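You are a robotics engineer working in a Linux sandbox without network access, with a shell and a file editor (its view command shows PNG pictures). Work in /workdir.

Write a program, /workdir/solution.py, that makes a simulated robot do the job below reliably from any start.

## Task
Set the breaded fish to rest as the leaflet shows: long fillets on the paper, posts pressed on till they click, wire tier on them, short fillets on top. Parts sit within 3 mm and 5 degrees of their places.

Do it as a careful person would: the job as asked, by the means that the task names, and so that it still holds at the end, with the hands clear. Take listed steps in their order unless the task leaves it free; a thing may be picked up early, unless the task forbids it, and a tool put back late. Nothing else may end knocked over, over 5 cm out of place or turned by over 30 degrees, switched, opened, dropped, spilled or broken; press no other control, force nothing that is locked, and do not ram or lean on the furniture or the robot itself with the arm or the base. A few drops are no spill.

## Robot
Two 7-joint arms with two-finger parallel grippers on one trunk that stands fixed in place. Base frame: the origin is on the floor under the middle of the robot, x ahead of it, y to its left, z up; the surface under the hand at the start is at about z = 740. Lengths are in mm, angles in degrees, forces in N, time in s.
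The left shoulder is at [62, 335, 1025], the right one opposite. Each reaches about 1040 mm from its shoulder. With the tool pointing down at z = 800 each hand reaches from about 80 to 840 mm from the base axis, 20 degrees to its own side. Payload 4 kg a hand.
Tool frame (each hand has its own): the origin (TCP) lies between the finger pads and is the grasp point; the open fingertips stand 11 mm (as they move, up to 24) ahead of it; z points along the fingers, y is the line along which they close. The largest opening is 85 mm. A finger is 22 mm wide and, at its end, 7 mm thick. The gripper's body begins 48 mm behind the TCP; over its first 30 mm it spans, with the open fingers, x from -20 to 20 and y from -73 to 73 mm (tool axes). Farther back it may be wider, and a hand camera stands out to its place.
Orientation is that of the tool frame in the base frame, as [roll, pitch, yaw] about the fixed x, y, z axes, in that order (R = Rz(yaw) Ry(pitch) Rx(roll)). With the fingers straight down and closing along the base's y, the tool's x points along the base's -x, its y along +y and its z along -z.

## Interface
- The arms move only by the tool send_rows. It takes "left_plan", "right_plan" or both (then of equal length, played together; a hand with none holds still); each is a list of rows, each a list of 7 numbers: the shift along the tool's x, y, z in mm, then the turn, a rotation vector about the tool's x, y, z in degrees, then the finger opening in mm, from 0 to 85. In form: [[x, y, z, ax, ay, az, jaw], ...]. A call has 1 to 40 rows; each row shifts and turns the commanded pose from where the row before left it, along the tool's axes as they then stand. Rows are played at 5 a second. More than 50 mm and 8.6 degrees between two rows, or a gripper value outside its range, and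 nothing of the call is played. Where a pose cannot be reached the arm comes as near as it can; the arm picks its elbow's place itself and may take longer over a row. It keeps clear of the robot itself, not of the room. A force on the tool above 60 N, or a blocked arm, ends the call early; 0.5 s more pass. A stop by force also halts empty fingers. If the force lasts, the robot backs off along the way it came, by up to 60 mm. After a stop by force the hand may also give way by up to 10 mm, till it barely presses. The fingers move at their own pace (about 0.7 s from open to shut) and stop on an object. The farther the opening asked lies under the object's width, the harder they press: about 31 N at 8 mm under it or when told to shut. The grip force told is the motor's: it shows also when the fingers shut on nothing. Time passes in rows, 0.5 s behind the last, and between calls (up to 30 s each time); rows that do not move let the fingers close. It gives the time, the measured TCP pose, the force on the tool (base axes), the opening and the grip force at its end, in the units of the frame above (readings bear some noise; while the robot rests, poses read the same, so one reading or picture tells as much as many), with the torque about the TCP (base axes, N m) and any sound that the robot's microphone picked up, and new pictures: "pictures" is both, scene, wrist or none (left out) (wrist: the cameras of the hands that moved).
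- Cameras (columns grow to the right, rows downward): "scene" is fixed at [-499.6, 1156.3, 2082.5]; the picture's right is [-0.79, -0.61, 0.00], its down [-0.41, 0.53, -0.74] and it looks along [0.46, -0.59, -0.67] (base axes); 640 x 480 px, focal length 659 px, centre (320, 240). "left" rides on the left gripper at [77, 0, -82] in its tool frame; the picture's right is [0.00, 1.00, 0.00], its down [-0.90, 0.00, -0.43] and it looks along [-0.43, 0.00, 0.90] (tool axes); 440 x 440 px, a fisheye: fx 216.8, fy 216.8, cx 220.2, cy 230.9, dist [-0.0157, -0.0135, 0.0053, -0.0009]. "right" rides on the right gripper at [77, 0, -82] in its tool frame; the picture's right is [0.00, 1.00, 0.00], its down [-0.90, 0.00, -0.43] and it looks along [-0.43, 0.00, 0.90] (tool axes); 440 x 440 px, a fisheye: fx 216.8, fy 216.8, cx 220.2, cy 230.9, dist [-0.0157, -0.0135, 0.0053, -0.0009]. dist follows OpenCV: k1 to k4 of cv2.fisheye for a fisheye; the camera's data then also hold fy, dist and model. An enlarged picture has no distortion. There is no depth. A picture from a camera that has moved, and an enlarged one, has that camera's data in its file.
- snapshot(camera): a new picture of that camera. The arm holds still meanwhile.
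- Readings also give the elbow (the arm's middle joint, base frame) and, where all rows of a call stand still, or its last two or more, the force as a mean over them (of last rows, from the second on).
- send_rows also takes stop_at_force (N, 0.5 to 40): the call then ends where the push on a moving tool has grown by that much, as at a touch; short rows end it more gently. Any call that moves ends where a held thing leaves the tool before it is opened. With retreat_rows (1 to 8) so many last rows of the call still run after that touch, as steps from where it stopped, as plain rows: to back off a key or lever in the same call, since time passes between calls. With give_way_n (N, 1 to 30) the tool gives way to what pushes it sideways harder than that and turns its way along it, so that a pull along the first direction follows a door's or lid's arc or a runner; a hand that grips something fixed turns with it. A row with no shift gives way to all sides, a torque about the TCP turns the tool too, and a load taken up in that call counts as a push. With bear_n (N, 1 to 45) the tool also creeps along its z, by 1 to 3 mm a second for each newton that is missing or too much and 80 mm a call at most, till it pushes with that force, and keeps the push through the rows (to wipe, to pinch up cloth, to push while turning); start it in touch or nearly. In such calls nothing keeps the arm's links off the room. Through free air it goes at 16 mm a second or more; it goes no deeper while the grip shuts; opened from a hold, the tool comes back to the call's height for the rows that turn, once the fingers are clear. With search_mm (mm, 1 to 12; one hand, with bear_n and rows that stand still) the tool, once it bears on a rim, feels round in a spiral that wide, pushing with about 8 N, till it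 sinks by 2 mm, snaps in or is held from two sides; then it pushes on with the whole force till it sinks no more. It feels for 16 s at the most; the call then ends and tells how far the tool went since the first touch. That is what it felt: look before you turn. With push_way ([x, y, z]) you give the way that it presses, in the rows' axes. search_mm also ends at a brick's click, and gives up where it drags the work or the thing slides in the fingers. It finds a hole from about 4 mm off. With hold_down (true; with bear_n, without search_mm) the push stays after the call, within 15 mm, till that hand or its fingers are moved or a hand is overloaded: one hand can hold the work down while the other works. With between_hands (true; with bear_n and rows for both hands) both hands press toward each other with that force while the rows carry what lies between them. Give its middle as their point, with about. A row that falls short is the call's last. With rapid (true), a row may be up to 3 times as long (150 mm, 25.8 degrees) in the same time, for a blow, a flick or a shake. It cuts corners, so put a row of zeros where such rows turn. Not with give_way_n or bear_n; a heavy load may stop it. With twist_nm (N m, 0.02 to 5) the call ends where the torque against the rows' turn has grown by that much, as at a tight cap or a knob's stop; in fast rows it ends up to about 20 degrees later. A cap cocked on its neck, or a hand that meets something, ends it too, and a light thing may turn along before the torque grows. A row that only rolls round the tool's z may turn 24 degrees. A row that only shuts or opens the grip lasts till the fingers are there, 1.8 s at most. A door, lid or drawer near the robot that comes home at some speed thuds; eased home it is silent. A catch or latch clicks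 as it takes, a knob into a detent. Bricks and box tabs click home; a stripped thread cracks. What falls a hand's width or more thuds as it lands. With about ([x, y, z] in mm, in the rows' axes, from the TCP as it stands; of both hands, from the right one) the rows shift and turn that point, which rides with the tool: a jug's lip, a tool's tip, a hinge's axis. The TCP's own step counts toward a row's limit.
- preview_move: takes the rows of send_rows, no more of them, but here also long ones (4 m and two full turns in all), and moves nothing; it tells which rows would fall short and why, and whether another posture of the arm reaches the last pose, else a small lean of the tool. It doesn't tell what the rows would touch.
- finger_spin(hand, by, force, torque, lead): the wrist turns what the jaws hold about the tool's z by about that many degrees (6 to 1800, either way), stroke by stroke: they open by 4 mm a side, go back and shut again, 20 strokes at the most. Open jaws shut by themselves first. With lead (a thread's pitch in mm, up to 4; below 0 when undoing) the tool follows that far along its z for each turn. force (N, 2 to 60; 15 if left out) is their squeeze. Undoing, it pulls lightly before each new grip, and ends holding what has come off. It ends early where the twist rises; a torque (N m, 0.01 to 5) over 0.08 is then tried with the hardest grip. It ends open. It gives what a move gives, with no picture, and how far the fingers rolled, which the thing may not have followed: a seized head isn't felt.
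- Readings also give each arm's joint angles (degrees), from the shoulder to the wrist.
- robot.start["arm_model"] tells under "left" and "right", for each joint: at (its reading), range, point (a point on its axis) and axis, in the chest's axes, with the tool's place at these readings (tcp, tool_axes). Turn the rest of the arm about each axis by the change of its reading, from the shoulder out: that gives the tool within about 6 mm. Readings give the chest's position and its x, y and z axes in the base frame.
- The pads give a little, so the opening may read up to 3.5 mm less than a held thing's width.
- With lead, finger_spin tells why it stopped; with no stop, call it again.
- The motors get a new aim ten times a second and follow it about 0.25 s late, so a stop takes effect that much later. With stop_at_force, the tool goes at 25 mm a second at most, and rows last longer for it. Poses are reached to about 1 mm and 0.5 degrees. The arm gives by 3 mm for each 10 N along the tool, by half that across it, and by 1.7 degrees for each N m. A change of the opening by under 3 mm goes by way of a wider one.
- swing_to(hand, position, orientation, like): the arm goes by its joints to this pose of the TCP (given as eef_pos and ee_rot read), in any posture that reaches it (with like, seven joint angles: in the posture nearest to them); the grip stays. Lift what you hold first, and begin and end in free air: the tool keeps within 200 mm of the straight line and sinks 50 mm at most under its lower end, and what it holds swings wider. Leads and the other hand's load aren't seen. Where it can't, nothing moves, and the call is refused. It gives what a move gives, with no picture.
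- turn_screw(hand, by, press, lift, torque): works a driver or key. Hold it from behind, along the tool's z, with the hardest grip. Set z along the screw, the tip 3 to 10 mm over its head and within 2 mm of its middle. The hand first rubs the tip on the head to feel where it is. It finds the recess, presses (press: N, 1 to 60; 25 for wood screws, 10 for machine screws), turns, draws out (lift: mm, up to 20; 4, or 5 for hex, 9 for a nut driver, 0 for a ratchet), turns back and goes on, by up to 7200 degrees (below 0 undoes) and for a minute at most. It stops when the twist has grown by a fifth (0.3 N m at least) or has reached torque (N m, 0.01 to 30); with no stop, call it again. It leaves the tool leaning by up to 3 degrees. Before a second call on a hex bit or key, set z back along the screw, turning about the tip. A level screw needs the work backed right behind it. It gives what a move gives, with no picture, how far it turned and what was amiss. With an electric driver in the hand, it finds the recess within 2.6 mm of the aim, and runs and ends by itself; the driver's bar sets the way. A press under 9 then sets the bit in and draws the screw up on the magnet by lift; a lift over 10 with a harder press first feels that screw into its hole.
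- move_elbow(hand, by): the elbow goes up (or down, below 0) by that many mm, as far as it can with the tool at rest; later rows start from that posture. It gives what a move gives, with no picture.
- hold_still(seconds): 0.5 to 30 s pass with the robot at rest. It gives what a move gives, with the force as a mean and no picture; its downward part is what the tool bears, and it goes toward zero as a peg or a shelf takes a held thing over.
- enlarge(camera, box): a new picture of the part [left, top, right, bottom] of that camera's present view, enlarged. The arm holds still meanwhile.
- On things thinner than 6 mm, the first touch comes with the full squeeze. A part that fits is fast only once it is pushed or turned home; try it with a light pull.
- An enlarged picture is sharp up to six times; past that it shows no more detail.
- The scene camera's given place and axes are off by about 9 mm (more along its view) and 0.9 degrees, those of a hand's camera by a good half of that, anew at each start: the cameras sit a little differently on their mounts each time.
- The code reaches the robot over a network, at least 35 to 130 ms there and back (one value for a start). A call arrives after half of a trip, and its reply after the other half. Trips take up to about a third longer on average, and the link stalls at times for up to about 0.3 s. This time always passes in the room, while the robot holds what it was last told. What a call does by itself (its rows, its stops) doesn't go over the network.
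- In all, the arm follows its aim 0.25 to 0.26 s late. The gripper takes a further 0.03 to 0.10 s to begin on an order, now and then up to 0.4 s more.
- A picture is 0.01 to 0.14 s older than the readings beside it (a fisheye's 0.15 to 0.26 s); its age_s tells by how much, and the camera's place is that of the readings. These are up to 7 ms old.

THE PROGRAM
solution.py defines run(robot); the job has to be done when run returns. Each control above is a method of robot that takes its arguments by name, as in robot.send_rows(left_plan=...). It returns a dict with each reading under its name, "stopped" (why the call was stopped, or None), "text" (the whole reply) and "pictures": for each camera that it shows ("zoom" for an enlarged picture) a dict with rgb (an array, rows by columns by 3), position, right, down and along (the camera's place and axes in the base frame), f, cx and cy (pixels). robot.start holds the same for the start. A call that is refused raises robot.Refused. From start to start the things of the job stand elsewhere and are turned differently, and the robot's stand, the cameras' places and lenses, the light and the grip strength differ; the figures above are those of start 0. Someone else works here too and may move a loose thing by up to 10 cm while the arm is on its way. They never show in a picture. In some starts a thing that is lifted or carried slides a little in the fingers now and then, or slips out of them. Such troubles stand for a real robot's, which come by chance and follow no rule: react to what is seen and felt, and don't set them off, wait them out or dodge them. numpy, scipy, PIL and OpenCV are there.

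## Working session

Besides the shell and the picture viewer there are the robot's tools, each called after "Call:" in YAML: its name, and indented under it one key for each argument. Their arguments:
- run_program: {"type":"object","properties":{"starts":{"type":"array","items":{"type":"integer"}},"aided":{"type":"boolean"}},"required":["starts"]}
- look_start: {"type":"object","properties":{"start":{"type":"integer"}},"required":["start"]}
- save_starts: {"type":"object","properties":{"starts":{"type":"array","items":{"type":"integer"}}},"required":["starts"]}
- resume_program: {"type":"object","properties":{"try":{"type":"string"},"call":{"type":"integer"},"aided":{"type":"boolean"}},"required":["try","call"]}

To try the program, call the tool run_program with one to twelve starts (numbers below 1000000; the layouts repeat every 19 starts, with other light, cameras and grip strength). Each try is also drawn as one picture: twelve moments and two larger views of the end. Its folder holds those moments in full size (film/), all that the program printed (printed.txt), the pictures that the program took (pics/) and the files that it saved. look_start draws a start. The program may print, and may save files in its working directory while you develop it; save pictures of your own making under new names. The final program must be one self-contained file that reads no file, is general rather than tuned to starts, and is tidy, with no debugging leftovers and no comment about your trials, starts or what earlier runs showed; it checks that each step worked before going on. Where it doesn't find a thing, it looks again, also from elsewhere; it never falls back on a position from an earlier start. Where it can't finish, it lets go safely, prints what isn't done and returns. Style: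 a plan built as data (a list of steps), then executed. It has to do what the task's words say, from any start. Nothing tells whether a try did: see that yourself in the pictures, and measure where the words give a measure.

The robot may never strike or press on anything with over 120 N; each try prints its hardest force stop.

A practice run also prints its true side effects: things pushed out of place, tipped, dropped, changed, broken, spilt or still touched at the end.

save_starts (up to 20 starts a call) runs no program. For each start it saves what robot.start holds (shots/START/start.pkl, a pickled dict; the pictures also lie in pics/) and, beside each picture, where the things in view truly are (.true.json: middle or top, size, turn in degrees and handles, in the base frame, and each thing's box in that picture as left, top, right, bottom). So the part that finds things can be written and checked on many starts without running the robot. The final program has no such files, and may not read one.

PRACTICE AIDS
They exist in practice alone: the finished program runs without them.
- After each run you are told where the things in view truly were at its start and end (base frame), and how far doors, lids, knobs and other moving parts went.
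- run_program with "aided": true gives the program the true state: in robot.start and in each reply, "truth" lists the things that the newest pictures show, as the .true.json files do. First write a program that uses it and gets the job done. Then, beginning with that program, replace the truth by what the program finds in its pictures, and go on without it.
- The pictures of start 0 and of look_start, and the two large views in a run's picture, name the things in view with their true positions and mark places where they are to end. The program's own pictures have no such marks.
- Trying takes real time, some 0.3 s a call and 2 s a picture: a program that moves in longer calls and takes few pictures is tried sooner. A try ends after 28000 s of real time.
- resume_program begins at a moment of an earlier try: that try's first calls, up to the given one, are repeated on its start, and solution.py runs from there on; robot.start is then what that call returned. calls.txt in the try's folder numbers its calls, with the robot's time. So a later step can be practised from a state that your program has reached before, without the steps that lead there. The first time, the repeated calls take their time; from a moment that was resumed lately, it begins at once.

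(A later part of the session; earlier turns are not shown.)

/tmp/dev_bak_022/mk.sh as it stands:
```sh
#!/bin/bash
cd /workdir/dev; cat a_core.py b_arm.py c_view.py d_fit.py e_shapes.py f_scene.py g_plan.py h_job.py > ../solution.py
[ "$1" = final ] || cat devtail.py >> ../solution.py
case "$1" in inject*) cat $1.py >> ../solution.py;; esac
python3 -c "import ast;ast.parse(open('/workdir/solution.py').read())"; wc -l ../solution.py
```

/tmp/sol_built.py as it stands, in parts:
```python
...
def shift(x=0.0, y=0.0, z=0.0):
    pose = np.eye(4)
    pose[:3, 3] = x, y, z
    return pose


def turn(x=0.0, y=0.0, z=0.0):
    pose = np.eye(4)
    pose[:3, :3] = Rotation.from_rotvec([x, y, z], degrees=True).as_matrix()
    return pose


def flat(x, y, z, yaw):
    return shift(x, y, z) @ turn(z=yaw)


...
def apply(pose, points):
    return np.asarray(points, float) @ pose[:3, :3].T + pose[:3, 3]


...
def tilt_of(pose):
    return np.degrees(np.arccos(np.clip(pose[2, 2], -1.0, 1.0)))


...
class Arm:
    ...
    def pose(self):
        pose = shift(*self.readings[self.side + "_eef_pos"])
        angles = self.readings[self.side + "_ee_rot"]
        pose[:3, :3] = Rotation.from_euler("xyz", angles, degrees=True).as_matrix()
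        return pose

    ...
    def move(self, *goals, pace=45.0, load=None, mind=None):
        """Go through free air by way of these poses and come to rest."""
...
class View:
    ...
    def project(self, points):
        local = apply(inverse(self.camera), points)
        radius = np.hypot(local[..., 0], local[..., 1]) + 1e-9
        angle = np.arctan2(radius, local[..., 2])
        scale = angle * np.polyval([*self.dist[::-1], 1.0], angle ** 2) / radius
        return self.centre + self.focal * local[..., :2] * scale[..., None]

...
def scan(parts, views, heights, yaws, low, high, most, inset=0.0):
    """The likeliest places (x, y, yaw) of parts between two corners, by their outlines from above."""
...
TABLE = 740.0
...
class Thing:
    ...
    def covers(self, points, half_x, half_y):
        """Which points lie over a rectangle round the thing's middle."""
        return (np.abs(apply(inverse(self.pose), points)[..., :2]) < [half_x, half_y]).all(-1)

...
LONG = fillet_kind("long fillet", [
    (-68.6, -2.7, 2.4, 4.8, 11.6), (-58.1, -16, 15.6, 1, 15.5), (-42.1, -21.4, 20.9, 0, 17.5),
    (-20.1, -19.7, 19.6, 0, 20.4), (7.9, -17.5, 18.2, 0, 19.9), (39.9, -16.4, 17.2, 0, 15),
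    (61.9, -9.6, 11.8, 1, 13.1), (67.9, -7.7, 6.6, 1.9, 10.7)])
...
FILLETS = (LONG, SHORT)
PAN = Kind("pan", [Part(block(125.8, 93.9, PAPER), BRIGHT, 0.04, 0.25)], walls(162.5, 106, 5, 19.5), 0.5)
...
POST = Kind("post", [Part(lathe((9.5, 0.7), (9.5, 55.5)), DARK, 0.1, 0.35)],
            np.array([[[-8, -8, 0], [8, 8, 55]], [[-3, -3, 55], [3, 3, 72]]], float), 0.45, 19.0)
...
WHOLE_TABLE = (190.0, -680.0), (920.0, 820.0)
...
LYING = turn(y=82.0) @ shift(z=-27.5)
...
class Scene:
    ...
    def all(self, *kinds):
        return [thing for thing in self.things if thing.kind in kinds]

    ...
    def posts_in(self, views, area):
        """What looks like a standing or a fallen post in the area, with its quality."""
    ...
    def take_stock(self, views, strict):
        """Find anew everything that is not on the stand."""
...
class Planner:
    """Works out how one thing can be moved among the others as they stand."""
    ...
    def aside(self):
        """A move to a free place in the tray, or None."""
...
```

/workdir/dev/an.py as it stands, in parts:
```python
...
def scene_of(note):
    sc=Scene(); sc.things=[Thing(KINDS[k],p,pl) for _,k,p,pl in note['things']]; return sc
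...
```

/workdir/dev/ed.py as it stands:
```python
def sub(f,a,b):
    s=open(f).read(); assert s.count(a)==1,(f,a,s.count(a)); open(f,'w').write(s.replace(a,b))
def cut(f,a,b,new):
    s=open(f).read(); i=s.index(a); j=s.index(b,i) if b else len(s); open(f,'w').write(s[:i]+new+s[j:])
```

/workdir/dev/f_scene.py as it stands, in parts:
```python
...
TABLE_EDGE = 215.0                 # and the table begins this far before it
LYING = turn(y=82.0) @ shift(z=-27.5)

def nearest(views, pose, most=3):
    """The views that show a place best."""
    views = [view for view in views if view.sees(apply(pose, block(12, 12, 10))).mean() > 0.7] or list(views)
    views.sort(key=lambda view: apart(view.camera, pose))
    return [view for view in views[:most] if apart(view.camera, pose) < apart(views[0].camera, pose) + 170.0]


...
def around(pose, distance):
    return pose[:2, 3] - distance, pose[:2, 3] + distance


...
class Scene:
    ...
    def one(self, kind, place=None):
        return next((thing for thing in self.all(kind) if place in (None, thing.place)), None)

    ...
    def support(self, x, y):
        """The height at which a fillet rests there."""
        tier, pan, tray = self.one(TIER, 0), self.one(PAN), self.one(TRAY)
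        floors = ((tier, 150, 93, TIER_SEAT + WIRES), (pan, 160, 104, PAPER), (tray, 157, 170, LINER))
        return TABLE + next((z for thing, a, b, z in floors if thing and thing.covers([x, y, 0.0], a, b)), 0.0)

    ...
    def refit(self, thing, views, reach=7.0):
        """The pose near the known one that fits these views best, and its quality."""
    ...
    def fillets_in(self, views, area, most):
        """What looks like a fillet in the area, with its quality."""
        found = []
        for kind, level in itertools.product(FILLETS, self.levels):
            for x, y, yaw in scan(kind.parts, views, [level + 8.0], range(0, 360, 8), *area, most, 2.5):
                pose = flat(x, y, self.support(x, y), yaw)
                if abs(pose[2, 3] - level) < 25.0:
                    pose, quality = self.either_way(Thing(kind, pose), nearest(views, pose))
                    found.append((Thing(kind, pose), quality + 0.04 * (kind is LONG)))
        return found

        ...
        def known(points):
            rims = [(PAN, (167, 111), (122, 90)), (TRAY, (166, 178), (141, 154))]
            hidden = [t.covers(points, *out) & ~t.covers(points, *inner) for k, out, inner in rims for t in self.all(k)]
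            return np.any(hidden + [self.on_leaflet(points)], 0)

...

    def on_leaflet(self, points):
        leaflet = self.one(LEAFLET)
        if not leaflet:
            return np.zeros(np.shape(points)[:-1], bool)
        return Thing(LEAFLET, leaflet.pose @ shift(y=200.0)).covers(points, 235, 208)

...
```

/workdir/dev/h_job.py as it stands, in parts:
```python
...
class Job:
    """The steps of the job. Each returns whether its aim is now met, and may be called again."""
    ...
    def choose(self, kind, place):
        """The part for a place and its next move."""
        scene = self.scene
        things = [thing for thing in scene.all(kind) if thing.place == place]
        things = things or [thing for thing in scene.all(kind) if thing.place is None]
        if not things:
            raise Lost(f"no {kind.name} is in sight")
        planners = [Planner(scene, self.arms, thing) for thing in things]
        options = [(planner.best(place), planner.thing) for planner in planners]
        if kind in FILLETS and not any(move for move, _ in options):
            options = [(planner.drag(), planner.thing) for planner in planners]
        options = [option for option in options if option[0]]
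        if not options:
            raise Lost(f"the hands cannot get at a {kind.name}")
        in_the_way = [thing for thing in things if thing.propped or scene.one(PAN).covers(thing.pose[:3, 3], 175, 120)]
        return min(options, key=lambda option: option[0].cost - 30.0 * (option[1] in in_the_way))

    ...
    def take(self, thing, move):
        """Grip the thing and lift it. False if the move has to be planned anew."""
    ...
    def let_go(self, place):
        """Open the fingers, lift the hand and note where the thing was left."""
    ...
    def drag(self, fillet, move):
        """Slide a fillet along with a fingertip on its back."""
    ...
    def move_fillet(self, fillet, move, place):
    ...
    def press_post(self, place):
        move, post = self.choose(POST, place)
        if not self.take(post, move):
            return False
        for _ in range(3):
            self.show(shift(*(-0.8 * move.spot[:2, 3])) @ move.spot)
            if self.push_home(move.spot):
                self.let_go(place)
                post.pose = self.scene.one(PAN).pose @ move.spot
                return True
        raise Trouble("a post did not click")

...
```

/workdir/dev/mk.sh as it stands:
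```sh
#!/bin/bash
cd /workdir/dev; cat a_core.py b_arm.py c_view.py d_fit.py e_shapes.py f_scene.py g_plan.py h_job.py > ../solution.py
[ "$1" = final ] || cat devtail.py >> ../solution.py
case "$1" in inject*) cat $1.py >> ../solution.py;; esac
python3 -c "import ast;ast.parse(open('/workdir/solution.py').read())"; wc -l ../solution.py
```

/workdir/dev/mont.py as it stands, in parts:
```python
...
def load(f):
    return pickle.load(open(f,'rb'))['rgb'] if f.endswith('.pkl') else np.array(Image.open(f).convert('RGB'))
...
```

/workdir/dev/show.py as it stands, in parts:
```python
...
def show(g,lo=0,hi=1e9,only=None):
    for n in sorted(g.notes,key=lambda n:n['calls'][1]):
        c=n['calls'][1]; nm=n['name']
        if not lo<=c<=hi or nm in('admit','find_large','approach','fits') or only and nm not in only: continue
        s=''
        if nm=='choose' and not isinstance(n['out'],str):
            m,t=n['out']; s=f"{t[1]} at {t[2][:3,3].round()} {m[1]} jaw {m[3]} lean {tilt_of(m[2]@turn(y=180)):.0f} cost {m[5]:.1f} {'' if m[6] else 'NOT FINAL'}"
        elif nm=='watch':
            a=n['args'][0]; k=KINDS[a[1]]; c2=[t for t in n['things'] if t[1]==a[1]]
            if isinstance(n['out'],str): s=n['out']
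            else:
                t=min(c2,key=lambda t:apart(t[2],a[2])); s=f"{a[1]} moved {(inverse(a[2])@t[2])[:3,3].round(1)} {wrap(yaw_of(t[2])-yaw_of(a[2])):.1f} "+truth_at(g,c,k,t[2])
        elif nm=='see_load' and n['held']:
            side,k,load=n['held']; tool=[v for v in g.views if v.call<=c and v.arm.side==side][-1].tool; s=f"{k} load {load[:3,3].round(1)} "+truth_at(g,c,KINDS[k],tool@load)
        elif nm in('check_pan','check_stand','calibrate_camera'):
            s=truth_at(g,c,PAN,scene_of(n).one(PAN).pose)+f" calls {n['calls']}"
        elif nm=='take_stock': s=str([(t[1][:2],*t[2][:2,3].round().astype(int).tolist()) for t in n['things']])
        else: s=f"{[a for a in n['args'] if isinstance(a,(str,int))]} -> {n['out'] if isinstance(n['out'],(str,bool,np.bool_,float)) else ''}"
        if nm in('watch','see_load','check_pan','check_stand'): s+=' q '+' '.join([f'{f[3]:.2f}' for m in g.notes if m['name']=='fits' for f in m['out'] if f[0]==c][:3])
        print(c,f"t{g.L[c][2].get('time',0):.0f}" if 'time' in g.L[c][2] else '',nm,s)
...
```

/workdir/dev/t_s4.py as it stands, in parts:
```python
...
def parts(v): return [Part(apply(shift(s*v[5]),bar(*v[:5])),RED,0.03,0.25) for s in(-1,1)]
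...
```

View /workdir/my/a.png

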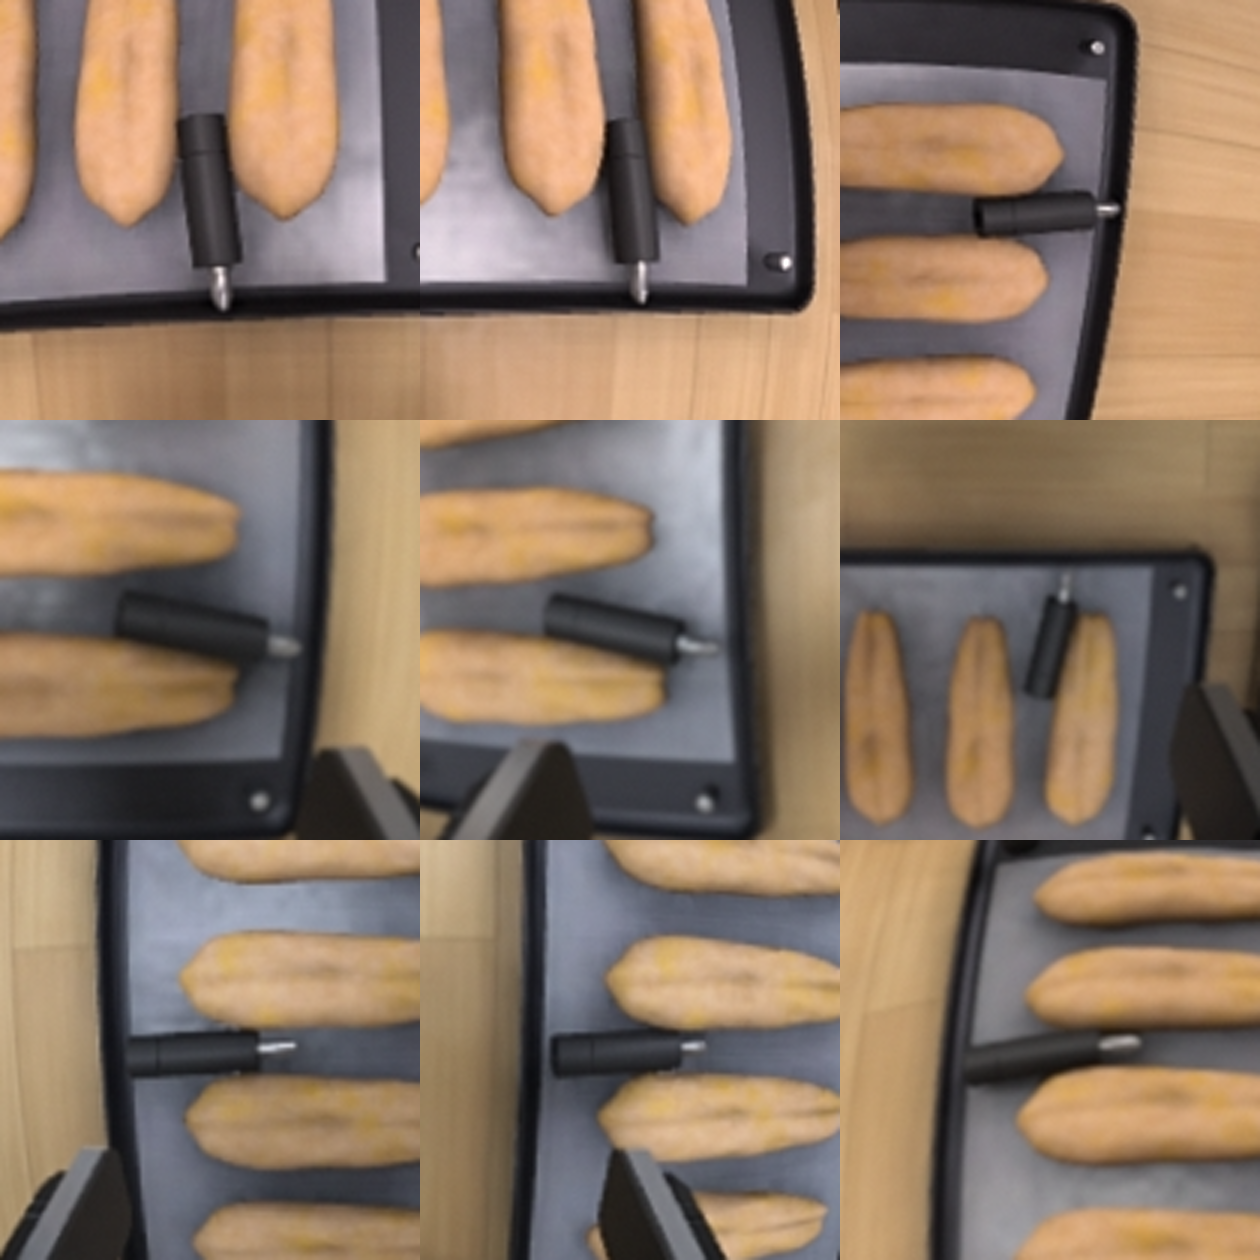

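```bash
cd /workdir/dev; export OMP_NUM_THREADS=1 OPENBLAS_NUM_THREADS=1; cp -r /workdir/dev /tmp/dev_bak_024; cat > t_pw.py <<'E'
from show import *
g=load(sys.argv[1]); lo=int(sys.argv[2]); k=0
for n in g.notes:
    if n['name']=='take_stock' and n['calls'][1]>lo and k<5:
        k+=1
        views=[g.by[v[1]] for v in n['args'][0]]; sc=scene_of(n)
        T=[x for v in views for x in v.truth if 'post' in x['name'] and x['tilt']>20][0]; c=np.array(T['centre'])
        had=[round(float(np.linalg.norm(apply(t.pose,[0,0,36])-c)),1) for t in sc.all(POST) if np.linalg.norm(apply(t.pose,[0,0,36])-c)<40]
        sc.things=[t for t in sc.things if t.kind is not POST or t.place is not None]
        t0=time.time()
        lying=replace(POST.parts[0],points=apply(LYING,POST.parts[0].points))
        pl=scan([lying],views,[TABLE+16.],range(0,180,12),*WHOLE_TABLE,12)
        rank=[(i,round(float(np.hypot(x-c[0],y-c[1])))) for i,(x,y,yaw) in enumerate(pl) if np.hypot(x-c[0],y-c[1])<25]
        t1=time.time()
        found=sc.posts_in(views,WHOLE_TABLE)
        near=[(round(float(np.linalg.norm(apply(t.pose,[0,0,36])-c)),1),round(q,2),round(tilt_of(t.pose)),any(map(t.overlaps,sc.all(*FILLETS)))) for t,q in found if np.linalg.norm(apply(t.pose,[0,0,36])-c)<45]
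        print(n['calls'][1],len(views),'had',had,'scan rank',rank,f'{t1-t0:.1f}s','found',near,f'{time.time()-t1:.1f}s',np.round(sorted([q for _,q in found])[::-1][:6],2))
E
for a in "024_start244 257" "024_start247 289" "024_start248 357"; do timeout 190 python3 -u t_pw.py $a; done
```

```text
296 10 had [] scan rank [(0, 10)] 1.1s found [(34.5, 0.3, 90, False)] 24.0s [0.3  0.25 0.24 0.22 0.22 0.21]
341 31 had [0.8] scan rank [(0, 10)] 2.5s found [(25.8, 0.37, 89, False), (2.5, 0.38, 82, False), (0.8, 0.56, 88, False)] 45.2s [0.56 0.38 0.37 0.2  0.18 0.15]
379 10 had [] scan rank [(0, 10)] 1.1s found [(21.0, 0.32, 94, False)] 27.0s [0.36 0.32 0.23 0.22 0.22 0.21]
419 28 had [1.0] scan rank [(0, 10)] 2.0s found [(1.0, 0.56, 92, False)] 35.9s [0.56 0.23 0.23 0.21 0.18 0.15]
453 10 had [] scan rank [(0, 10)] 1.0s found [] 23.1s [0.34 0.32 0.26 0.23 0.23 0.21]
323 10 had [] scan rank [(0, 8)] 1.1s found [(3.6, 0.28, 86, False)] 23.0s [0.61 0.28 0.28 0.24 0.17 0.16]
367 31 had [] scan rank [(0, 8)] 2.6s found [(13.2, 0.31, 91, False), (7.3, 0.32, 87, False)] 28.2s [0.65 0.32 0.31 0.24 0.21 0.18]
424 10 had [] scan rank [(0, 10)] 1.0s found [(4.2, 0.27, 86, False), (3.2, 0.36, 93, False)] 28.5s [0.36 0.29 0.27 0.25 0.19 0.17]
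468 31 had [1.4] scan rank [(0, 8)] 2.2s found [(1.4, 0.47, 90, False)] 20.4s [0.47 0.11 0.06 0.02]
504 10 had [] scan rank [(0, 8)] 1.1s found [(3.8, 0.28, 86, False)] 26.8s [0.29 0.28 0.22 0.2  0.2  0.19]
393 10 had [] scan rank [(0, 10), (2, 12)] 1.0s found [(15.2, 0.34, 92, False), (9.6, 0.41, 86, False)] 29.8s [0.41 0.34 0.33 0.32 0.29 0.18]
434 28 had [] scan rank [(0, 8), (4, 12)] 2.3s found [(12.5, 0.34, 92, False), (13.3, 0.41, 83, False)] 36.5s [0.41 0.34 0.13 0.1  0.09 0.02]
462 10 had [] scan rank [(0, 10), (2, 12)] 1.0s found [(27.1, 0.31, 91, False), (7.4, 0.33, 90, False), (9.5, 0.41, 86, False)] 32.3s [0.41 0.33 0.31 0.31 0.3  0.26]
506 31 had [0.2] scan rank [(0, 8)] 2.8s found [(0.2, 0.49, 91, False)] 62.8s [0.49 0.3  0.25 0.22 0.22 0.2 ]
```

```bash
cd /workdir/dev; export OMP_NUM_THREADS=1 OPENBLAS_NUM_THREADS=1; cat ed.py; cat > /tmp/e1.py <<'E'
import sys; sys.path.insert(0,'/workdir/dev')
from ed import *
cut('f_scene.py','''        found = []
        for x, y in [foot for foot in feet if not known([*foot, TABLE])] + spots:''','''    def on_leaflet''','''        spots += [foot for foot in feet if not known([*foot, TABLE])]
        posts = [Thing(POST, shift(x, y, self.support(x, y) + 3.0)) for x, y in spots]
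        lying = replace(POST.parts[0], points=apply(LYING, POST.parts[0].points))
        for x, y, yaw in scan([lying], views, [TABLE + 16.0], range(0, 180, 12), *area, 10):
            posts += [Thing(POST, flat(x, y, self.support(x, y) + 11.0, yaw + way) @ LYING) for way in (0, 180)]
        found = []
        for post in posts:
            near = nearest(views, shift(*post.pose[:2, 3], TABLE + 20.0), 4)
            for reach in (12.0, 7.0) if post.fallen else (9.0,):
                post.pose, quality = self.refit(post, near, reach)
            found.append((post, quality - 0.08 * post.fallen - 0.1 * (len(near) < 2)))
        return found

''')
sub('f_scene.py','LYING = turn(y=82.0)','LYING = turn(y=88.0)')
E
python3 /tmp/e1.py; sed -n '/def posts_in/,/def admit/p' f_scene.py
cat > t_px.py <<'E'
from show import *
g=load(sys.argv[1]); k=0; seen=0
for n in g.notes:
    if n['name']=='take_stock' and k<4:
        views=[g.by[v[1]] for v in n['args'][0]]; sc=scene_of(n)
        T={tuple(np.round(np.array(x['centre'])/4)):x for v in views[-31:] for x in (v.truth or []) if 'post' in x['name']}.values()
        fallen=[x for x in T if x['tilt']>20]
        if not fallen and seen: continue
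        seen=1; k+=1
        old=[t for t in sc.all(POST) if t.place is None]
        sc.things=[t for t in sc.things if t.kind is not POST or t.place is not None]
        t0=time.time(); found=sc.posts_in(views,WHOLE_TABLE)
        found=[(t,q) for t,q in found if not any(map(t.overlaps,sc.all(POST,*FILLETS))) and not sc.on_leaflet(t.pose[:3,3])]
        d=lambda t,x: float(np.linalg.norm(apply(t.pose,[0,0,36])-x['centre']))
        out=[]
        for x in fallen:
            c=[(round(q,2),round(d(t,x),1)) for t,q in found if d(t,x)<40]
            out.append((sorted(c)[::-1][:2],'old',[round(d(t,x),1) for t in old if d(t,x)<40]))
        false=sorted([(round(q,2),round(tilt_of(t.pose)),*t.pose[:2,3].round().tolist()) for t,q in found if all(d(t,x)>40 for x in T)])[::-1][:1]
        nearfalse=sorted([(round(q,2),round(min(d(t,x) for x in T))) for t,q in found if t.fallen and any(d(t,x)<40 and x['tilt']<20 for x in T)])[::-1][:1]
        print(sys.argv[1],n['calls'][1],len(views),f'{time.time()-t0:.0f}s',out,'FALSE',false,'lying at standing',nearfalse)
E
ls /workdir/runs | tr '\n' ' '
```

```text
def sub(f,a,b):
    s=open(f).read(); assert s.count(a)==1,(f,a,s.count(a)); open(f,'w').write(s.replace(a,b))
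def cut(f,a,b,new):
    s=open(f).read(); i=s.index(a); j=s.index(b,i) if b else len(s); open(f,'w').write(s[:i]+new+s[j:])
    def posts_in(self, views, area):
        """What looks like a standing or a fallen post in the area, with its quality."""
        def known(points):
            rims = [(PAN, (167, 111), (122, 90)), (TRAY, (166, 178), (141, 154))]
            hidden = [t.covers(points, *out) & ~t.covers(points, *inner) for k, out, inner in rims for t in self.all(k)]
            return np.any(hidden + [self.on_leaflet(points)], 0)

        feet = [place[:2] for place in scan(POST.parts, views, [TABLE + 4.0], [0.0], *area, 8)]
        spots = [spot for spot in dark_spots(views, *area, known)[:14] if np.hypot(*(feet - spot).T).min() > 6.0]
        spots += [foot for foot in feet if not known([*foot, TABLE])]
        posts = [Thing(POST, shift(x, y, self.support(x, y) + 3.0)) for x, y in spots]
        lying = replace(POST.parts[0], points=apply(LYING, POST.parts[0].points))
        for x, y, yaw in scan([lying], views, [TABLE + 16.0], range(0, 180, 12), *area, 10):
            posts += [Thing(POST, flat(x, y, self.support(x, y) + 11.0, yaw + way) @ LYING) for way in (0, 180)]
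        found = []
        for post in posts:
            near = nearest(views, shift(*post.pose[:2, 3], TABLE + 20.0), 4)
            for reach in (12.0, 7.0) if post.fallen else (9.0,):
                post.pose, quality = self.refit(post, near, reach)
            found.append((post, quality - 0.08 * post.fallen - 0.1 * (len(near) < 2)))
        return found

    def on_leaflet(self, points):
        leaflet = self.one(LEAFLET)
        if not leaflet:
            return np.zeros(np.shape(points)[:-1], bool)
        return Thing(LEAFLET, leaflet.pose @ shift(y=200.0)).covers(points, 235, 208)

    def admit(self, found, strict):
002_start5 003_start5 004_start5 005_start5 006_start17 007_start4 007_start8 008_start19 008_start20 008_start21 008_start22 008_start25 008_start26 008_start29 008_start31 008_start32 008_start33 008_start35 008_start36 009_start19 010_start51 011_start51 012_start38 012_start51 013_start57 013_start58 013_start59 013_start65 013_start74 014_start51 014_start57 014_start58 014_start59 014_start65 014_start74 015_start58 015_start59 015_start65 015_start71 015_start74 015_start79 015_start80 015_start82 015_start88 015_start91 016_start100 016_start102 016_start103 016_start104 016_start105 016_start106 016_start108 016_start111 016_start112 016_start113 016_start95 016_start96 017_start104 017_start114 017_start116 017_start118 017_start119 017_start122 017_start127 017_start129 018_start200 018_start201 018_start202 018_start203 018_start204 018_start205 018_start206 018_start207 018_start208 018_start209 019_start116 019_start127 019_start220 019_start221 019_start222 019_start223 019_start224 019_start225 019_start226 019_start227 020_start221 020_start224 020_start230 020_start231 020_start232 020_start233 020_start234 020_start91 021_start74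 021_start91 022_start221 022_start230 022_start231 022_start234 022_start240 022_start241 022_start242 022_start91 023_start242 024_start240 024_start242 024_start243 024_start244 024_start245 024_start246 024_start247 024_start248 024_start249 024_start250 
```

```bash
cd /workdir/dev; export OMP_NUM_THREADS=1 OPENBLAS_NUM_THREADS=1; for r in 024_start244 024_start247 024_start248 024_start240 024_start242 024_start243 024_start245 024_start246 024_start249 024_start250; do timeout 190 python3 -u t_px.py $r; done
```

```text
024_start244 82 10 8s [] FALSE [(np.float64(0.58), 84, 300.0, -314.0)] lying at standing []
024_start244 296 10 8s [([(np.float64(0.51), 1.3), (np.float64(0.39), 16.8)], 'old', [])] FALSE [(np.float64(0.58), 91, 300.0, -335.0)] lying at standing []
024_start244 341 31 19s [([(np.float64(0.56), 1.2), (np.float64(0.43), 17.7)], 'old', [0.8])] FALSE [(np.float64(0.57), 86, 300.0, -268.0)] lying at standing []
024_start244 379 10 8s [([(np.float64(0.52), 1.4), (np.float64(0.39), 18.9)], 'old', [])] FALSE [(np.float64(0.57), 93, 301.0, -261.0)] lying at standing []
024_start247 83 10 8s [] FALSE [(np.float64(0.5), 91, 294.0, -275.0)] lying at standing []
024_start247 323 10 10s [([(np.float64(0.4), 2.2), (np.float64(0.31), 18.6)], 'old', [])] FALSE [(np.float64(0.45), 88, 296.0, -230.0)] lying at standing []
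024_start247 367 31 18s [([(np.float64(0.46), 0.9), (np.float64(0.35), 16.6)], 'old', [])] FALSE [(np.float64(0.61), 83, 293.0, -326.0)] lying at standing []
024_start247 424 10 11s [([(np.float64(0.39), 3.2), (np.float64(0.3), 18.3)], 'old', [])] FALSE [(np.float64(0.47), 92, 424.0, -146.0)] lying at standing []
024_start248 79 10 12s [] FALSE [(np.float64(0.38), 74, 663.0, -364.0)] lying at standing []
024_start248 393 10 10s [([(np.float64(0.43), 0.4), (np.float64(0.34), 1.6)], 'old', [])] FALSE [(np.float64(0.4), 72, 636.0, -365.0)] lying at standing []
024_start248 434 28 18s [([(np.float64(0.52), 0.8), (np.float64(0.36), 3.1)], 'old', [])] FALSE [(np.float64(0.48), 87, 443.0, -338.0)] lying at standing []
024_start248 462 10 10s [([(np.float64(0.44), 0.5), (np.float64(0.35), 2.8)], 'old', [])] FALSE [(np.float64(0.37), 74, 639.0, -364.0)] lying at standing []
024_start240 83 10 8s [] FALSE [(np.float64(0.51), 84, 537.0, -408.0)] lying at standing []
024_start242 92 10 10s [] FALSE [(np.float64(0.56), 98, 444.0, -402.0)] lying at standing []
024_start243 88 10 9s [] FALSE [(np.float64(0.52), 91, 393.0, -212.0)] lying at standing []
024_start245 81 10 9s [([(np.float64(0.09), 34.9), (np.float64(0.09), 30.1)], 'old', [])] FALSE [(np.float64(0.61), 90, 394.0, -279.0)] lying at standing []
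024_start245 128 30 20s [([(np.float64(0.23), 34.8), (np.float64(0.22), 20.3)], 'old', [0.7])] FALSE [(np.float64(0.59), 98, 394.0, -273.0)] lying at standing []
024_start246 81 10 9s [] FALSE [(np.float64(0.48), 82, 676.0, -279.0)] lying at standing []
024_start249 86 10 10s [] FALSE [(np.float64(0.48), 89, 473.0, -456.0)] lying at standing []
024_start250 82 10 10s [] FALSE [(np.float64(0.55), 91, 486.0, -145.0)] lying at standing []
```

```bash
cd /workdir/dev; export OMP_NUM_THREADS=1 OPENBLAS_NUM_THREADS=1; diff /tmp/dev_bak_024/f_scene.py f_scene.py; cat > /tmp/v.py <<'E'
import sys; sys.path.insert(0,'/workdir/dev')
from show import *
g=load('024_start245')
for n in g.notes:
    if n['name']=='take_stock' and n['calls'][1]==128:
        views=[g.by[v[1]] for v in n['args'][0]]; sc=scene_of(n)
        T=[x for v in views for x in v.truth if 'post' in x['name'] and x['tilt']>20][0]; print(T)
        ims=[]
        for v in nearest(views,shift(*T['centre']),3):
            u=v.project(np.array(T['centre'],float)).astype(int); im=np.pad(v.rgb,((70,70),(70,70),(0,0)))[u[1]:u[1]+140,u[0]:u[0]+140]
            ims.append(cv2.resize(im,None,fx=3,fy=3,interpolation=cv2.INTER_CUBIC))
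        cv2.imwrite('/workdir/my/a.png',np.hstack(ims)[...,::-1])
E
timeout 200 python3 /tmp/v.py
```

```text
6c6
< LYING = turn(y=82.0) @ shift(z=-27.5)
---
> LYING = turn(y=88.0) @ shift(z=-27.5)
231a232,236
>         spots += [foot for foot in feet if not known([*foot, TABLE])]
>         posts = [Thing(POST, shift(x, y, self.support(x, y) + 3.0)) for x, y in spots]
>         lying = replace(POST.parts[0], points=apply(LYING, POST.parts[0].points))
>         for x, y, yaw in scan([lying], views, [TABLE + 16.0], range(0, 180, 12), *area, 10):
>             posts += [Thing(POST, flat(x, y, self.support(x, y) + 11.0, yaw + way) @ LYING) for way in (0, 180)]
233,241c238,242
<         for x, y in [foot for foot in feet if not known([*foot, TABLE])] + spots:
<             near = nearest(views, shift(x, y, TABLE + 20.0), 4)
<             pose, quality = self.refit(Thing(POST, shift(x, y, self.support(x, y) + 3.0)), near, 9.0)
<             if quality < POST.sure:
<                 guesses = [flat(x, y, self.support(x, y) + 13.0, yaw) @ LYING for yaw in range(0, 360, 30)]
<                 fits = sorted((self.refit(Thing(POST, guess), near, 12.0) for guess in guesses), key=lambda f: -f[1])
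<                 fits = [self.refit(Thing(POST, guess), near) for guess, _ in fits[:3]]
<                 pose, quality = max([(pose, quality)] + [(p, q - 0.08) for p, q in fits], key=lambda each: each[1])
<             found.append((Thing(POST, pose), quality - 0.1 * (len(near) < 2)))
---
>         for post in posts:
>             near = nearest(views, shift(*post.pose[:2, 3], TABLE + 20.0), 4)
>             for reach in (12.0, 7.0) if post.fallen else (9.0,):
>                 post.pose, quality = self.refit(post, near, reach)
>             found.append((post, quality - 0.08 * post.fallen - 0.1 * (len(near) < 2)))
{'name': 'rack post', 'centre': [529.0, 227.0, 762.0], 'size': [19.0, 19.0, 72.0], 'yaw': -20.0, 'tilt': 68, 'foot_top_z': [736.0, 788.0]}
```

View /workdir/my/a.png

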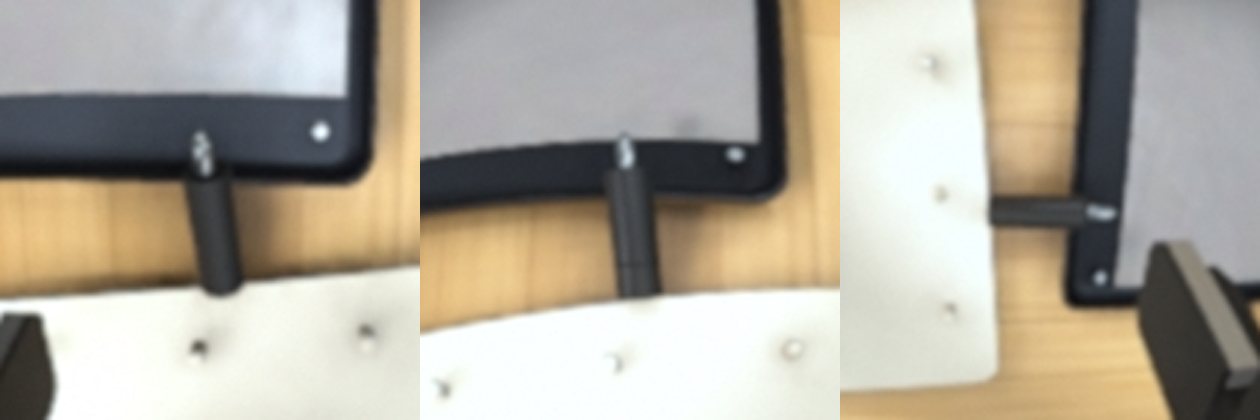

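```bash
cd /workdir/dev; export OMP_NUM_THREADS=1 OPENBLAS_NUM_THREADS=1; cp /tmp/dev_bak_024/f_scene.py .; cat > /tmp/e1.py <<'E'
import sys; sys.path.insert(0,'/workdir/dev')
from ed import *
sub('f_scene.py','''            found.append((Thing(POST, pose), quality - 0.1 * (len(near) < 2)))
        return found
''','''            found.append((Thing(POST, pose), quality - 0.1 * (len(near) < 2)))
        return found + self.posts_on_paper(views)

    def posts_on_paper(self, views):
        """What looks like a post that has rolled between the long fillets, with its quality."""
        pan, found = self.one(PAN), []
        lying = replace(POST.parts[0], points=apply(LYING, POST.parts[0].points))
        for x, y, yaw in scan([lying], views, [TABLE + 16.0], range(0, 180, 12), *around(pan.pose, 200.0), 3):
            for way in (0.0, 180.0) * bool(pan.covers([x, y, TABLE], 122, 90)):
                post = Thing(POST, flat(x, y, TABLE + 17.0, yaw + way) @ LYING)
                for reach in (12.0, 7.0):
                    post.pose, quality = self.refit(post, nearest(views, post.pose, 4), reach)
                found.append((post, quality - 0.04))
        return found
''')
E
python3 /tmp/e1.py; sed -i 's/sc.posts_in(views,WHOLE_TABLE)$/sc.posts_on_paper(views)/; s/round(q,2)/round(float(q),2)/g; s/if not fallen and seen: continue/if not fallen and seen and n["calls"][1]<150: continue/' t_px.py; for r in 024_start244 024_start247 024_start248 024_start240 024_start242 024_start243 024_start245 024_start246 024_start249 024_start250; do timeout 100 python3 -u t_px.py $r; done
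```

```text
024_start244 82 10 0s [] FALSE [] lying at standing []
024_start244 296 10 1s [([(0.55, 1.2), (0.43, 16.8)], 'old', [])] FALSE [] lying at standing []
024_start244 341 31 1s [([(0.6, 1.2), (0.47, 17.6)], 'old', [0.8])] FALSE [] lying at standing []
024_start244 379 10 1s [([(0.56, 1.4), (0.44, 17.5)], 'old', [])] FALSE [] lying at standing []
024_start247 83 10 0s [] FALSE [] lying at standing []
024_start247 323 10 2s [([(0.44, 2.1), (0.38, 18.6)], 'old', [])] FALSE [(0.28, 87, 411.0, -1.0)] lying at standing []
024_start247 367 31 2s [([(0.5, 1.0), (0.4, 17.1)], 'old', [])] FALSE [] lying at standing []
024_start247 424 10 3s [([(0.43, 3.3), (0.38, 18.4)], 'old', [])] FALSE [(0.29, 92, 414.0, -1.0)] lying at standing []
024_start248 79 10 0s [] FALSE [] lying at standing []
024_start248 255 10 0s [] FALSE [] lying at standing []
024_start248 393 10 2s [([(0.5, 0.8), (0.38, 2.1)], 'old', [])] FALSE [(0.21, 72, 576.0, 155.0)] lying at standing []
024_start248 434 28 4s [([(0.56, 0.8), (0.4, 3.2)], 'old', [])] FALSE [(0.17, 69, 576.0, 157.0)] lying at standing []
024_start240 83 10 0s [] FALSE [] lying at standing []
024_start240 244 10 0s [] FALSE [] lying at standing []
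024_start242 92 10 0s [] FALSE [] lying at standing []
024_start242 311 10 0s [] FALSE [] lying at standing []
024_start243 88 10 0s [] FALSE [] lying at standing []
024_start243 330 10 0s [] FALSE [] lying at standing []
024_start245 81 10 0s [([], 'old', [])] FALSE [] lying at standing []
024_start245 128 30 0s [([], 'old', [0.7])] FALSE [] lying at standing []
024_start245 438 10 1s [] FALSE [(0.24, 80, 517.0, 55.0)] lying at standing []
024_start246 81 10 0s [] FALSE [] lying at standing []
024_start246 193 10 0s [] FALSE [] lying at standing []
024_start246 231 28 0s [] FALSE [] lying at standing []
024_start246 471 10 0s [] FALSE [] lying at standing []
024_start249 86 10 0s [] FALSE [] lying at standing []
024_start249 307 10 0s [] FALSE [] lying at standing []
024_start249 351 31 1s [] FALSE [(0.19, 77, 476.0, -3.0)] lying at standing []
024_start249 521 10 0s [] FALSE [] lying at standing []
024_start250 82 10 0s [] FALSE [] lying at standing []
024_start250 283 10 0s [] FALSE [] lying at standing []
```

```bash
cd /workdir/dev; export OMP_NUM_THREADS=1 OPENBLAS_NUM_THREADS=1; grep -n cKDTree *_*.py | grep -v '^t_' ; cat > /tmp/e1.py <<'E'
import sys; sys.path.insert(0,'/workdir/dev')
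from ed import *
sub('h_job.py','''        """The part for a place and its next move."""''','''        """The part for a place and its next move, or a fillet that has to make way for a post."""''')
sub('h_job.py','''            options = [(planner.drag(), planner.thing) for planner in planners]
''','''            options = [(planner.drag(), planner.thing) for planner in planners]
        if kind is POST and not any(move for move, _ in options):
            gap = cKDTree(np.concatenate([post.cloud for post in things])).query
            options = [(Planner(scene, self.arms, fillet).aside(), fillet)
                       for fillet in scene.all(*FILLETS) if gap(fillet.cloud)[0].min() < 20.0]
''')
sub('h_job.py','''        move, post = self.choose(POST, place)
        if not self.take(post, move):
            return False
''','''        move, thing = self.choose(POST, place)
        if thing.kind is not POST:
            self.move_fillet(thing, move, None)
            return False
        if not self.take(thing, move):
            return False
''')
sub('h_job.py','''                self.let_go(place)
                post.pose = self.scene.one(PAN).pose @ move.spot
''','''                self.let_go(place)
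                thing.pose = self.scene.one(PAN).pose @ move.spot
''')
E
python3 /tmp/e1.py; cat > t_py.py <<'E'
from show import *
g=load(sys.argv[1]); lo=int(sys.argv[2])
for n in g.notes:
    if n['name']=='take_stock' and n['calls'][1]>lo and len(n['args'][0])>10:
        views=[g.by[v[1]] for v in n['args'][0]]; sc=scene_of(n)
        sc.take_stock(views,False)
        job=Job.__new__(Job); job.scene=sc; job.arms=[g.arms['right'],g.arms['left']]
        # all other loose posts go on first
        while True:
            place=len([t for t in sc.all(POST) if t.place is not None])
            if place==4: break
            try: m,t=job.choose(POST,place)
            except Trouble as e: print(e); break
            print(place,t.kind.name,t.place,t.pose[:3,3].round(),'tilt',round(tilt_of(t.pose)),m.arm.side,m.jaw,round(m.cost,1))
            t.pose=sc.one(PAN).pose@m.spot; t.place=place if t.kind is POST else None
        for place in range(4):
            if not sc.one(LONG,place):
                m,t=job.choose(LONG,place); print('relay',place,m.arm.side,m.jaw,round(m.cost,1),m.final); t.pose=sc.one(PAN).pose@m.spot; t.place=place
        break
E
for a in "024_start244 257" "024_start247 289" "024_start248 357"; do echo $a; timeout 190 python3 -u t_py.py $a; done
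```

```text
a_core.py:16:from scipy.spatial import cKDTree
solution_018.py:16:from scipy.spatial import cKDTree
024_start244 257
3 long fillet 2 [427.  98. 746.] tilt 0 right 47.0 3.2
3 long fillet 3 [368.  98. 746.] tilt 0 right 58.0 0.0
the hands cannot get at a post
relay 2 right 0.0 65.0 False
relay 3 right 0.0 65.0 False
024_start247 289
2 post None [264. 334. 740.] tilt 0 left 48.0 7.1
3 long fillet 2 [464.  25. 746.] tilt 0 right 47.0 3.2
3 long fillet 3 [465. -35. 746.] tilt 0 right 58.0 0.0
the hands cannot get at a post
relay 2 right 58.0 0.0 True
relay 3 right 0.0 65.0 False
024_start248 357
3 long fillet 1 [615. 185. 746.] tilt 0 right 52.0 4.5
3 long fillet 2 [615. 125. 746.] tilt 0 right 47.0 5.5
3 post None [524. 152. 755.] tilt 90 left 36.0 -79.4
relay 1 right 58.0 2.3 True
relay 2 right 58.0 2.3 True
```

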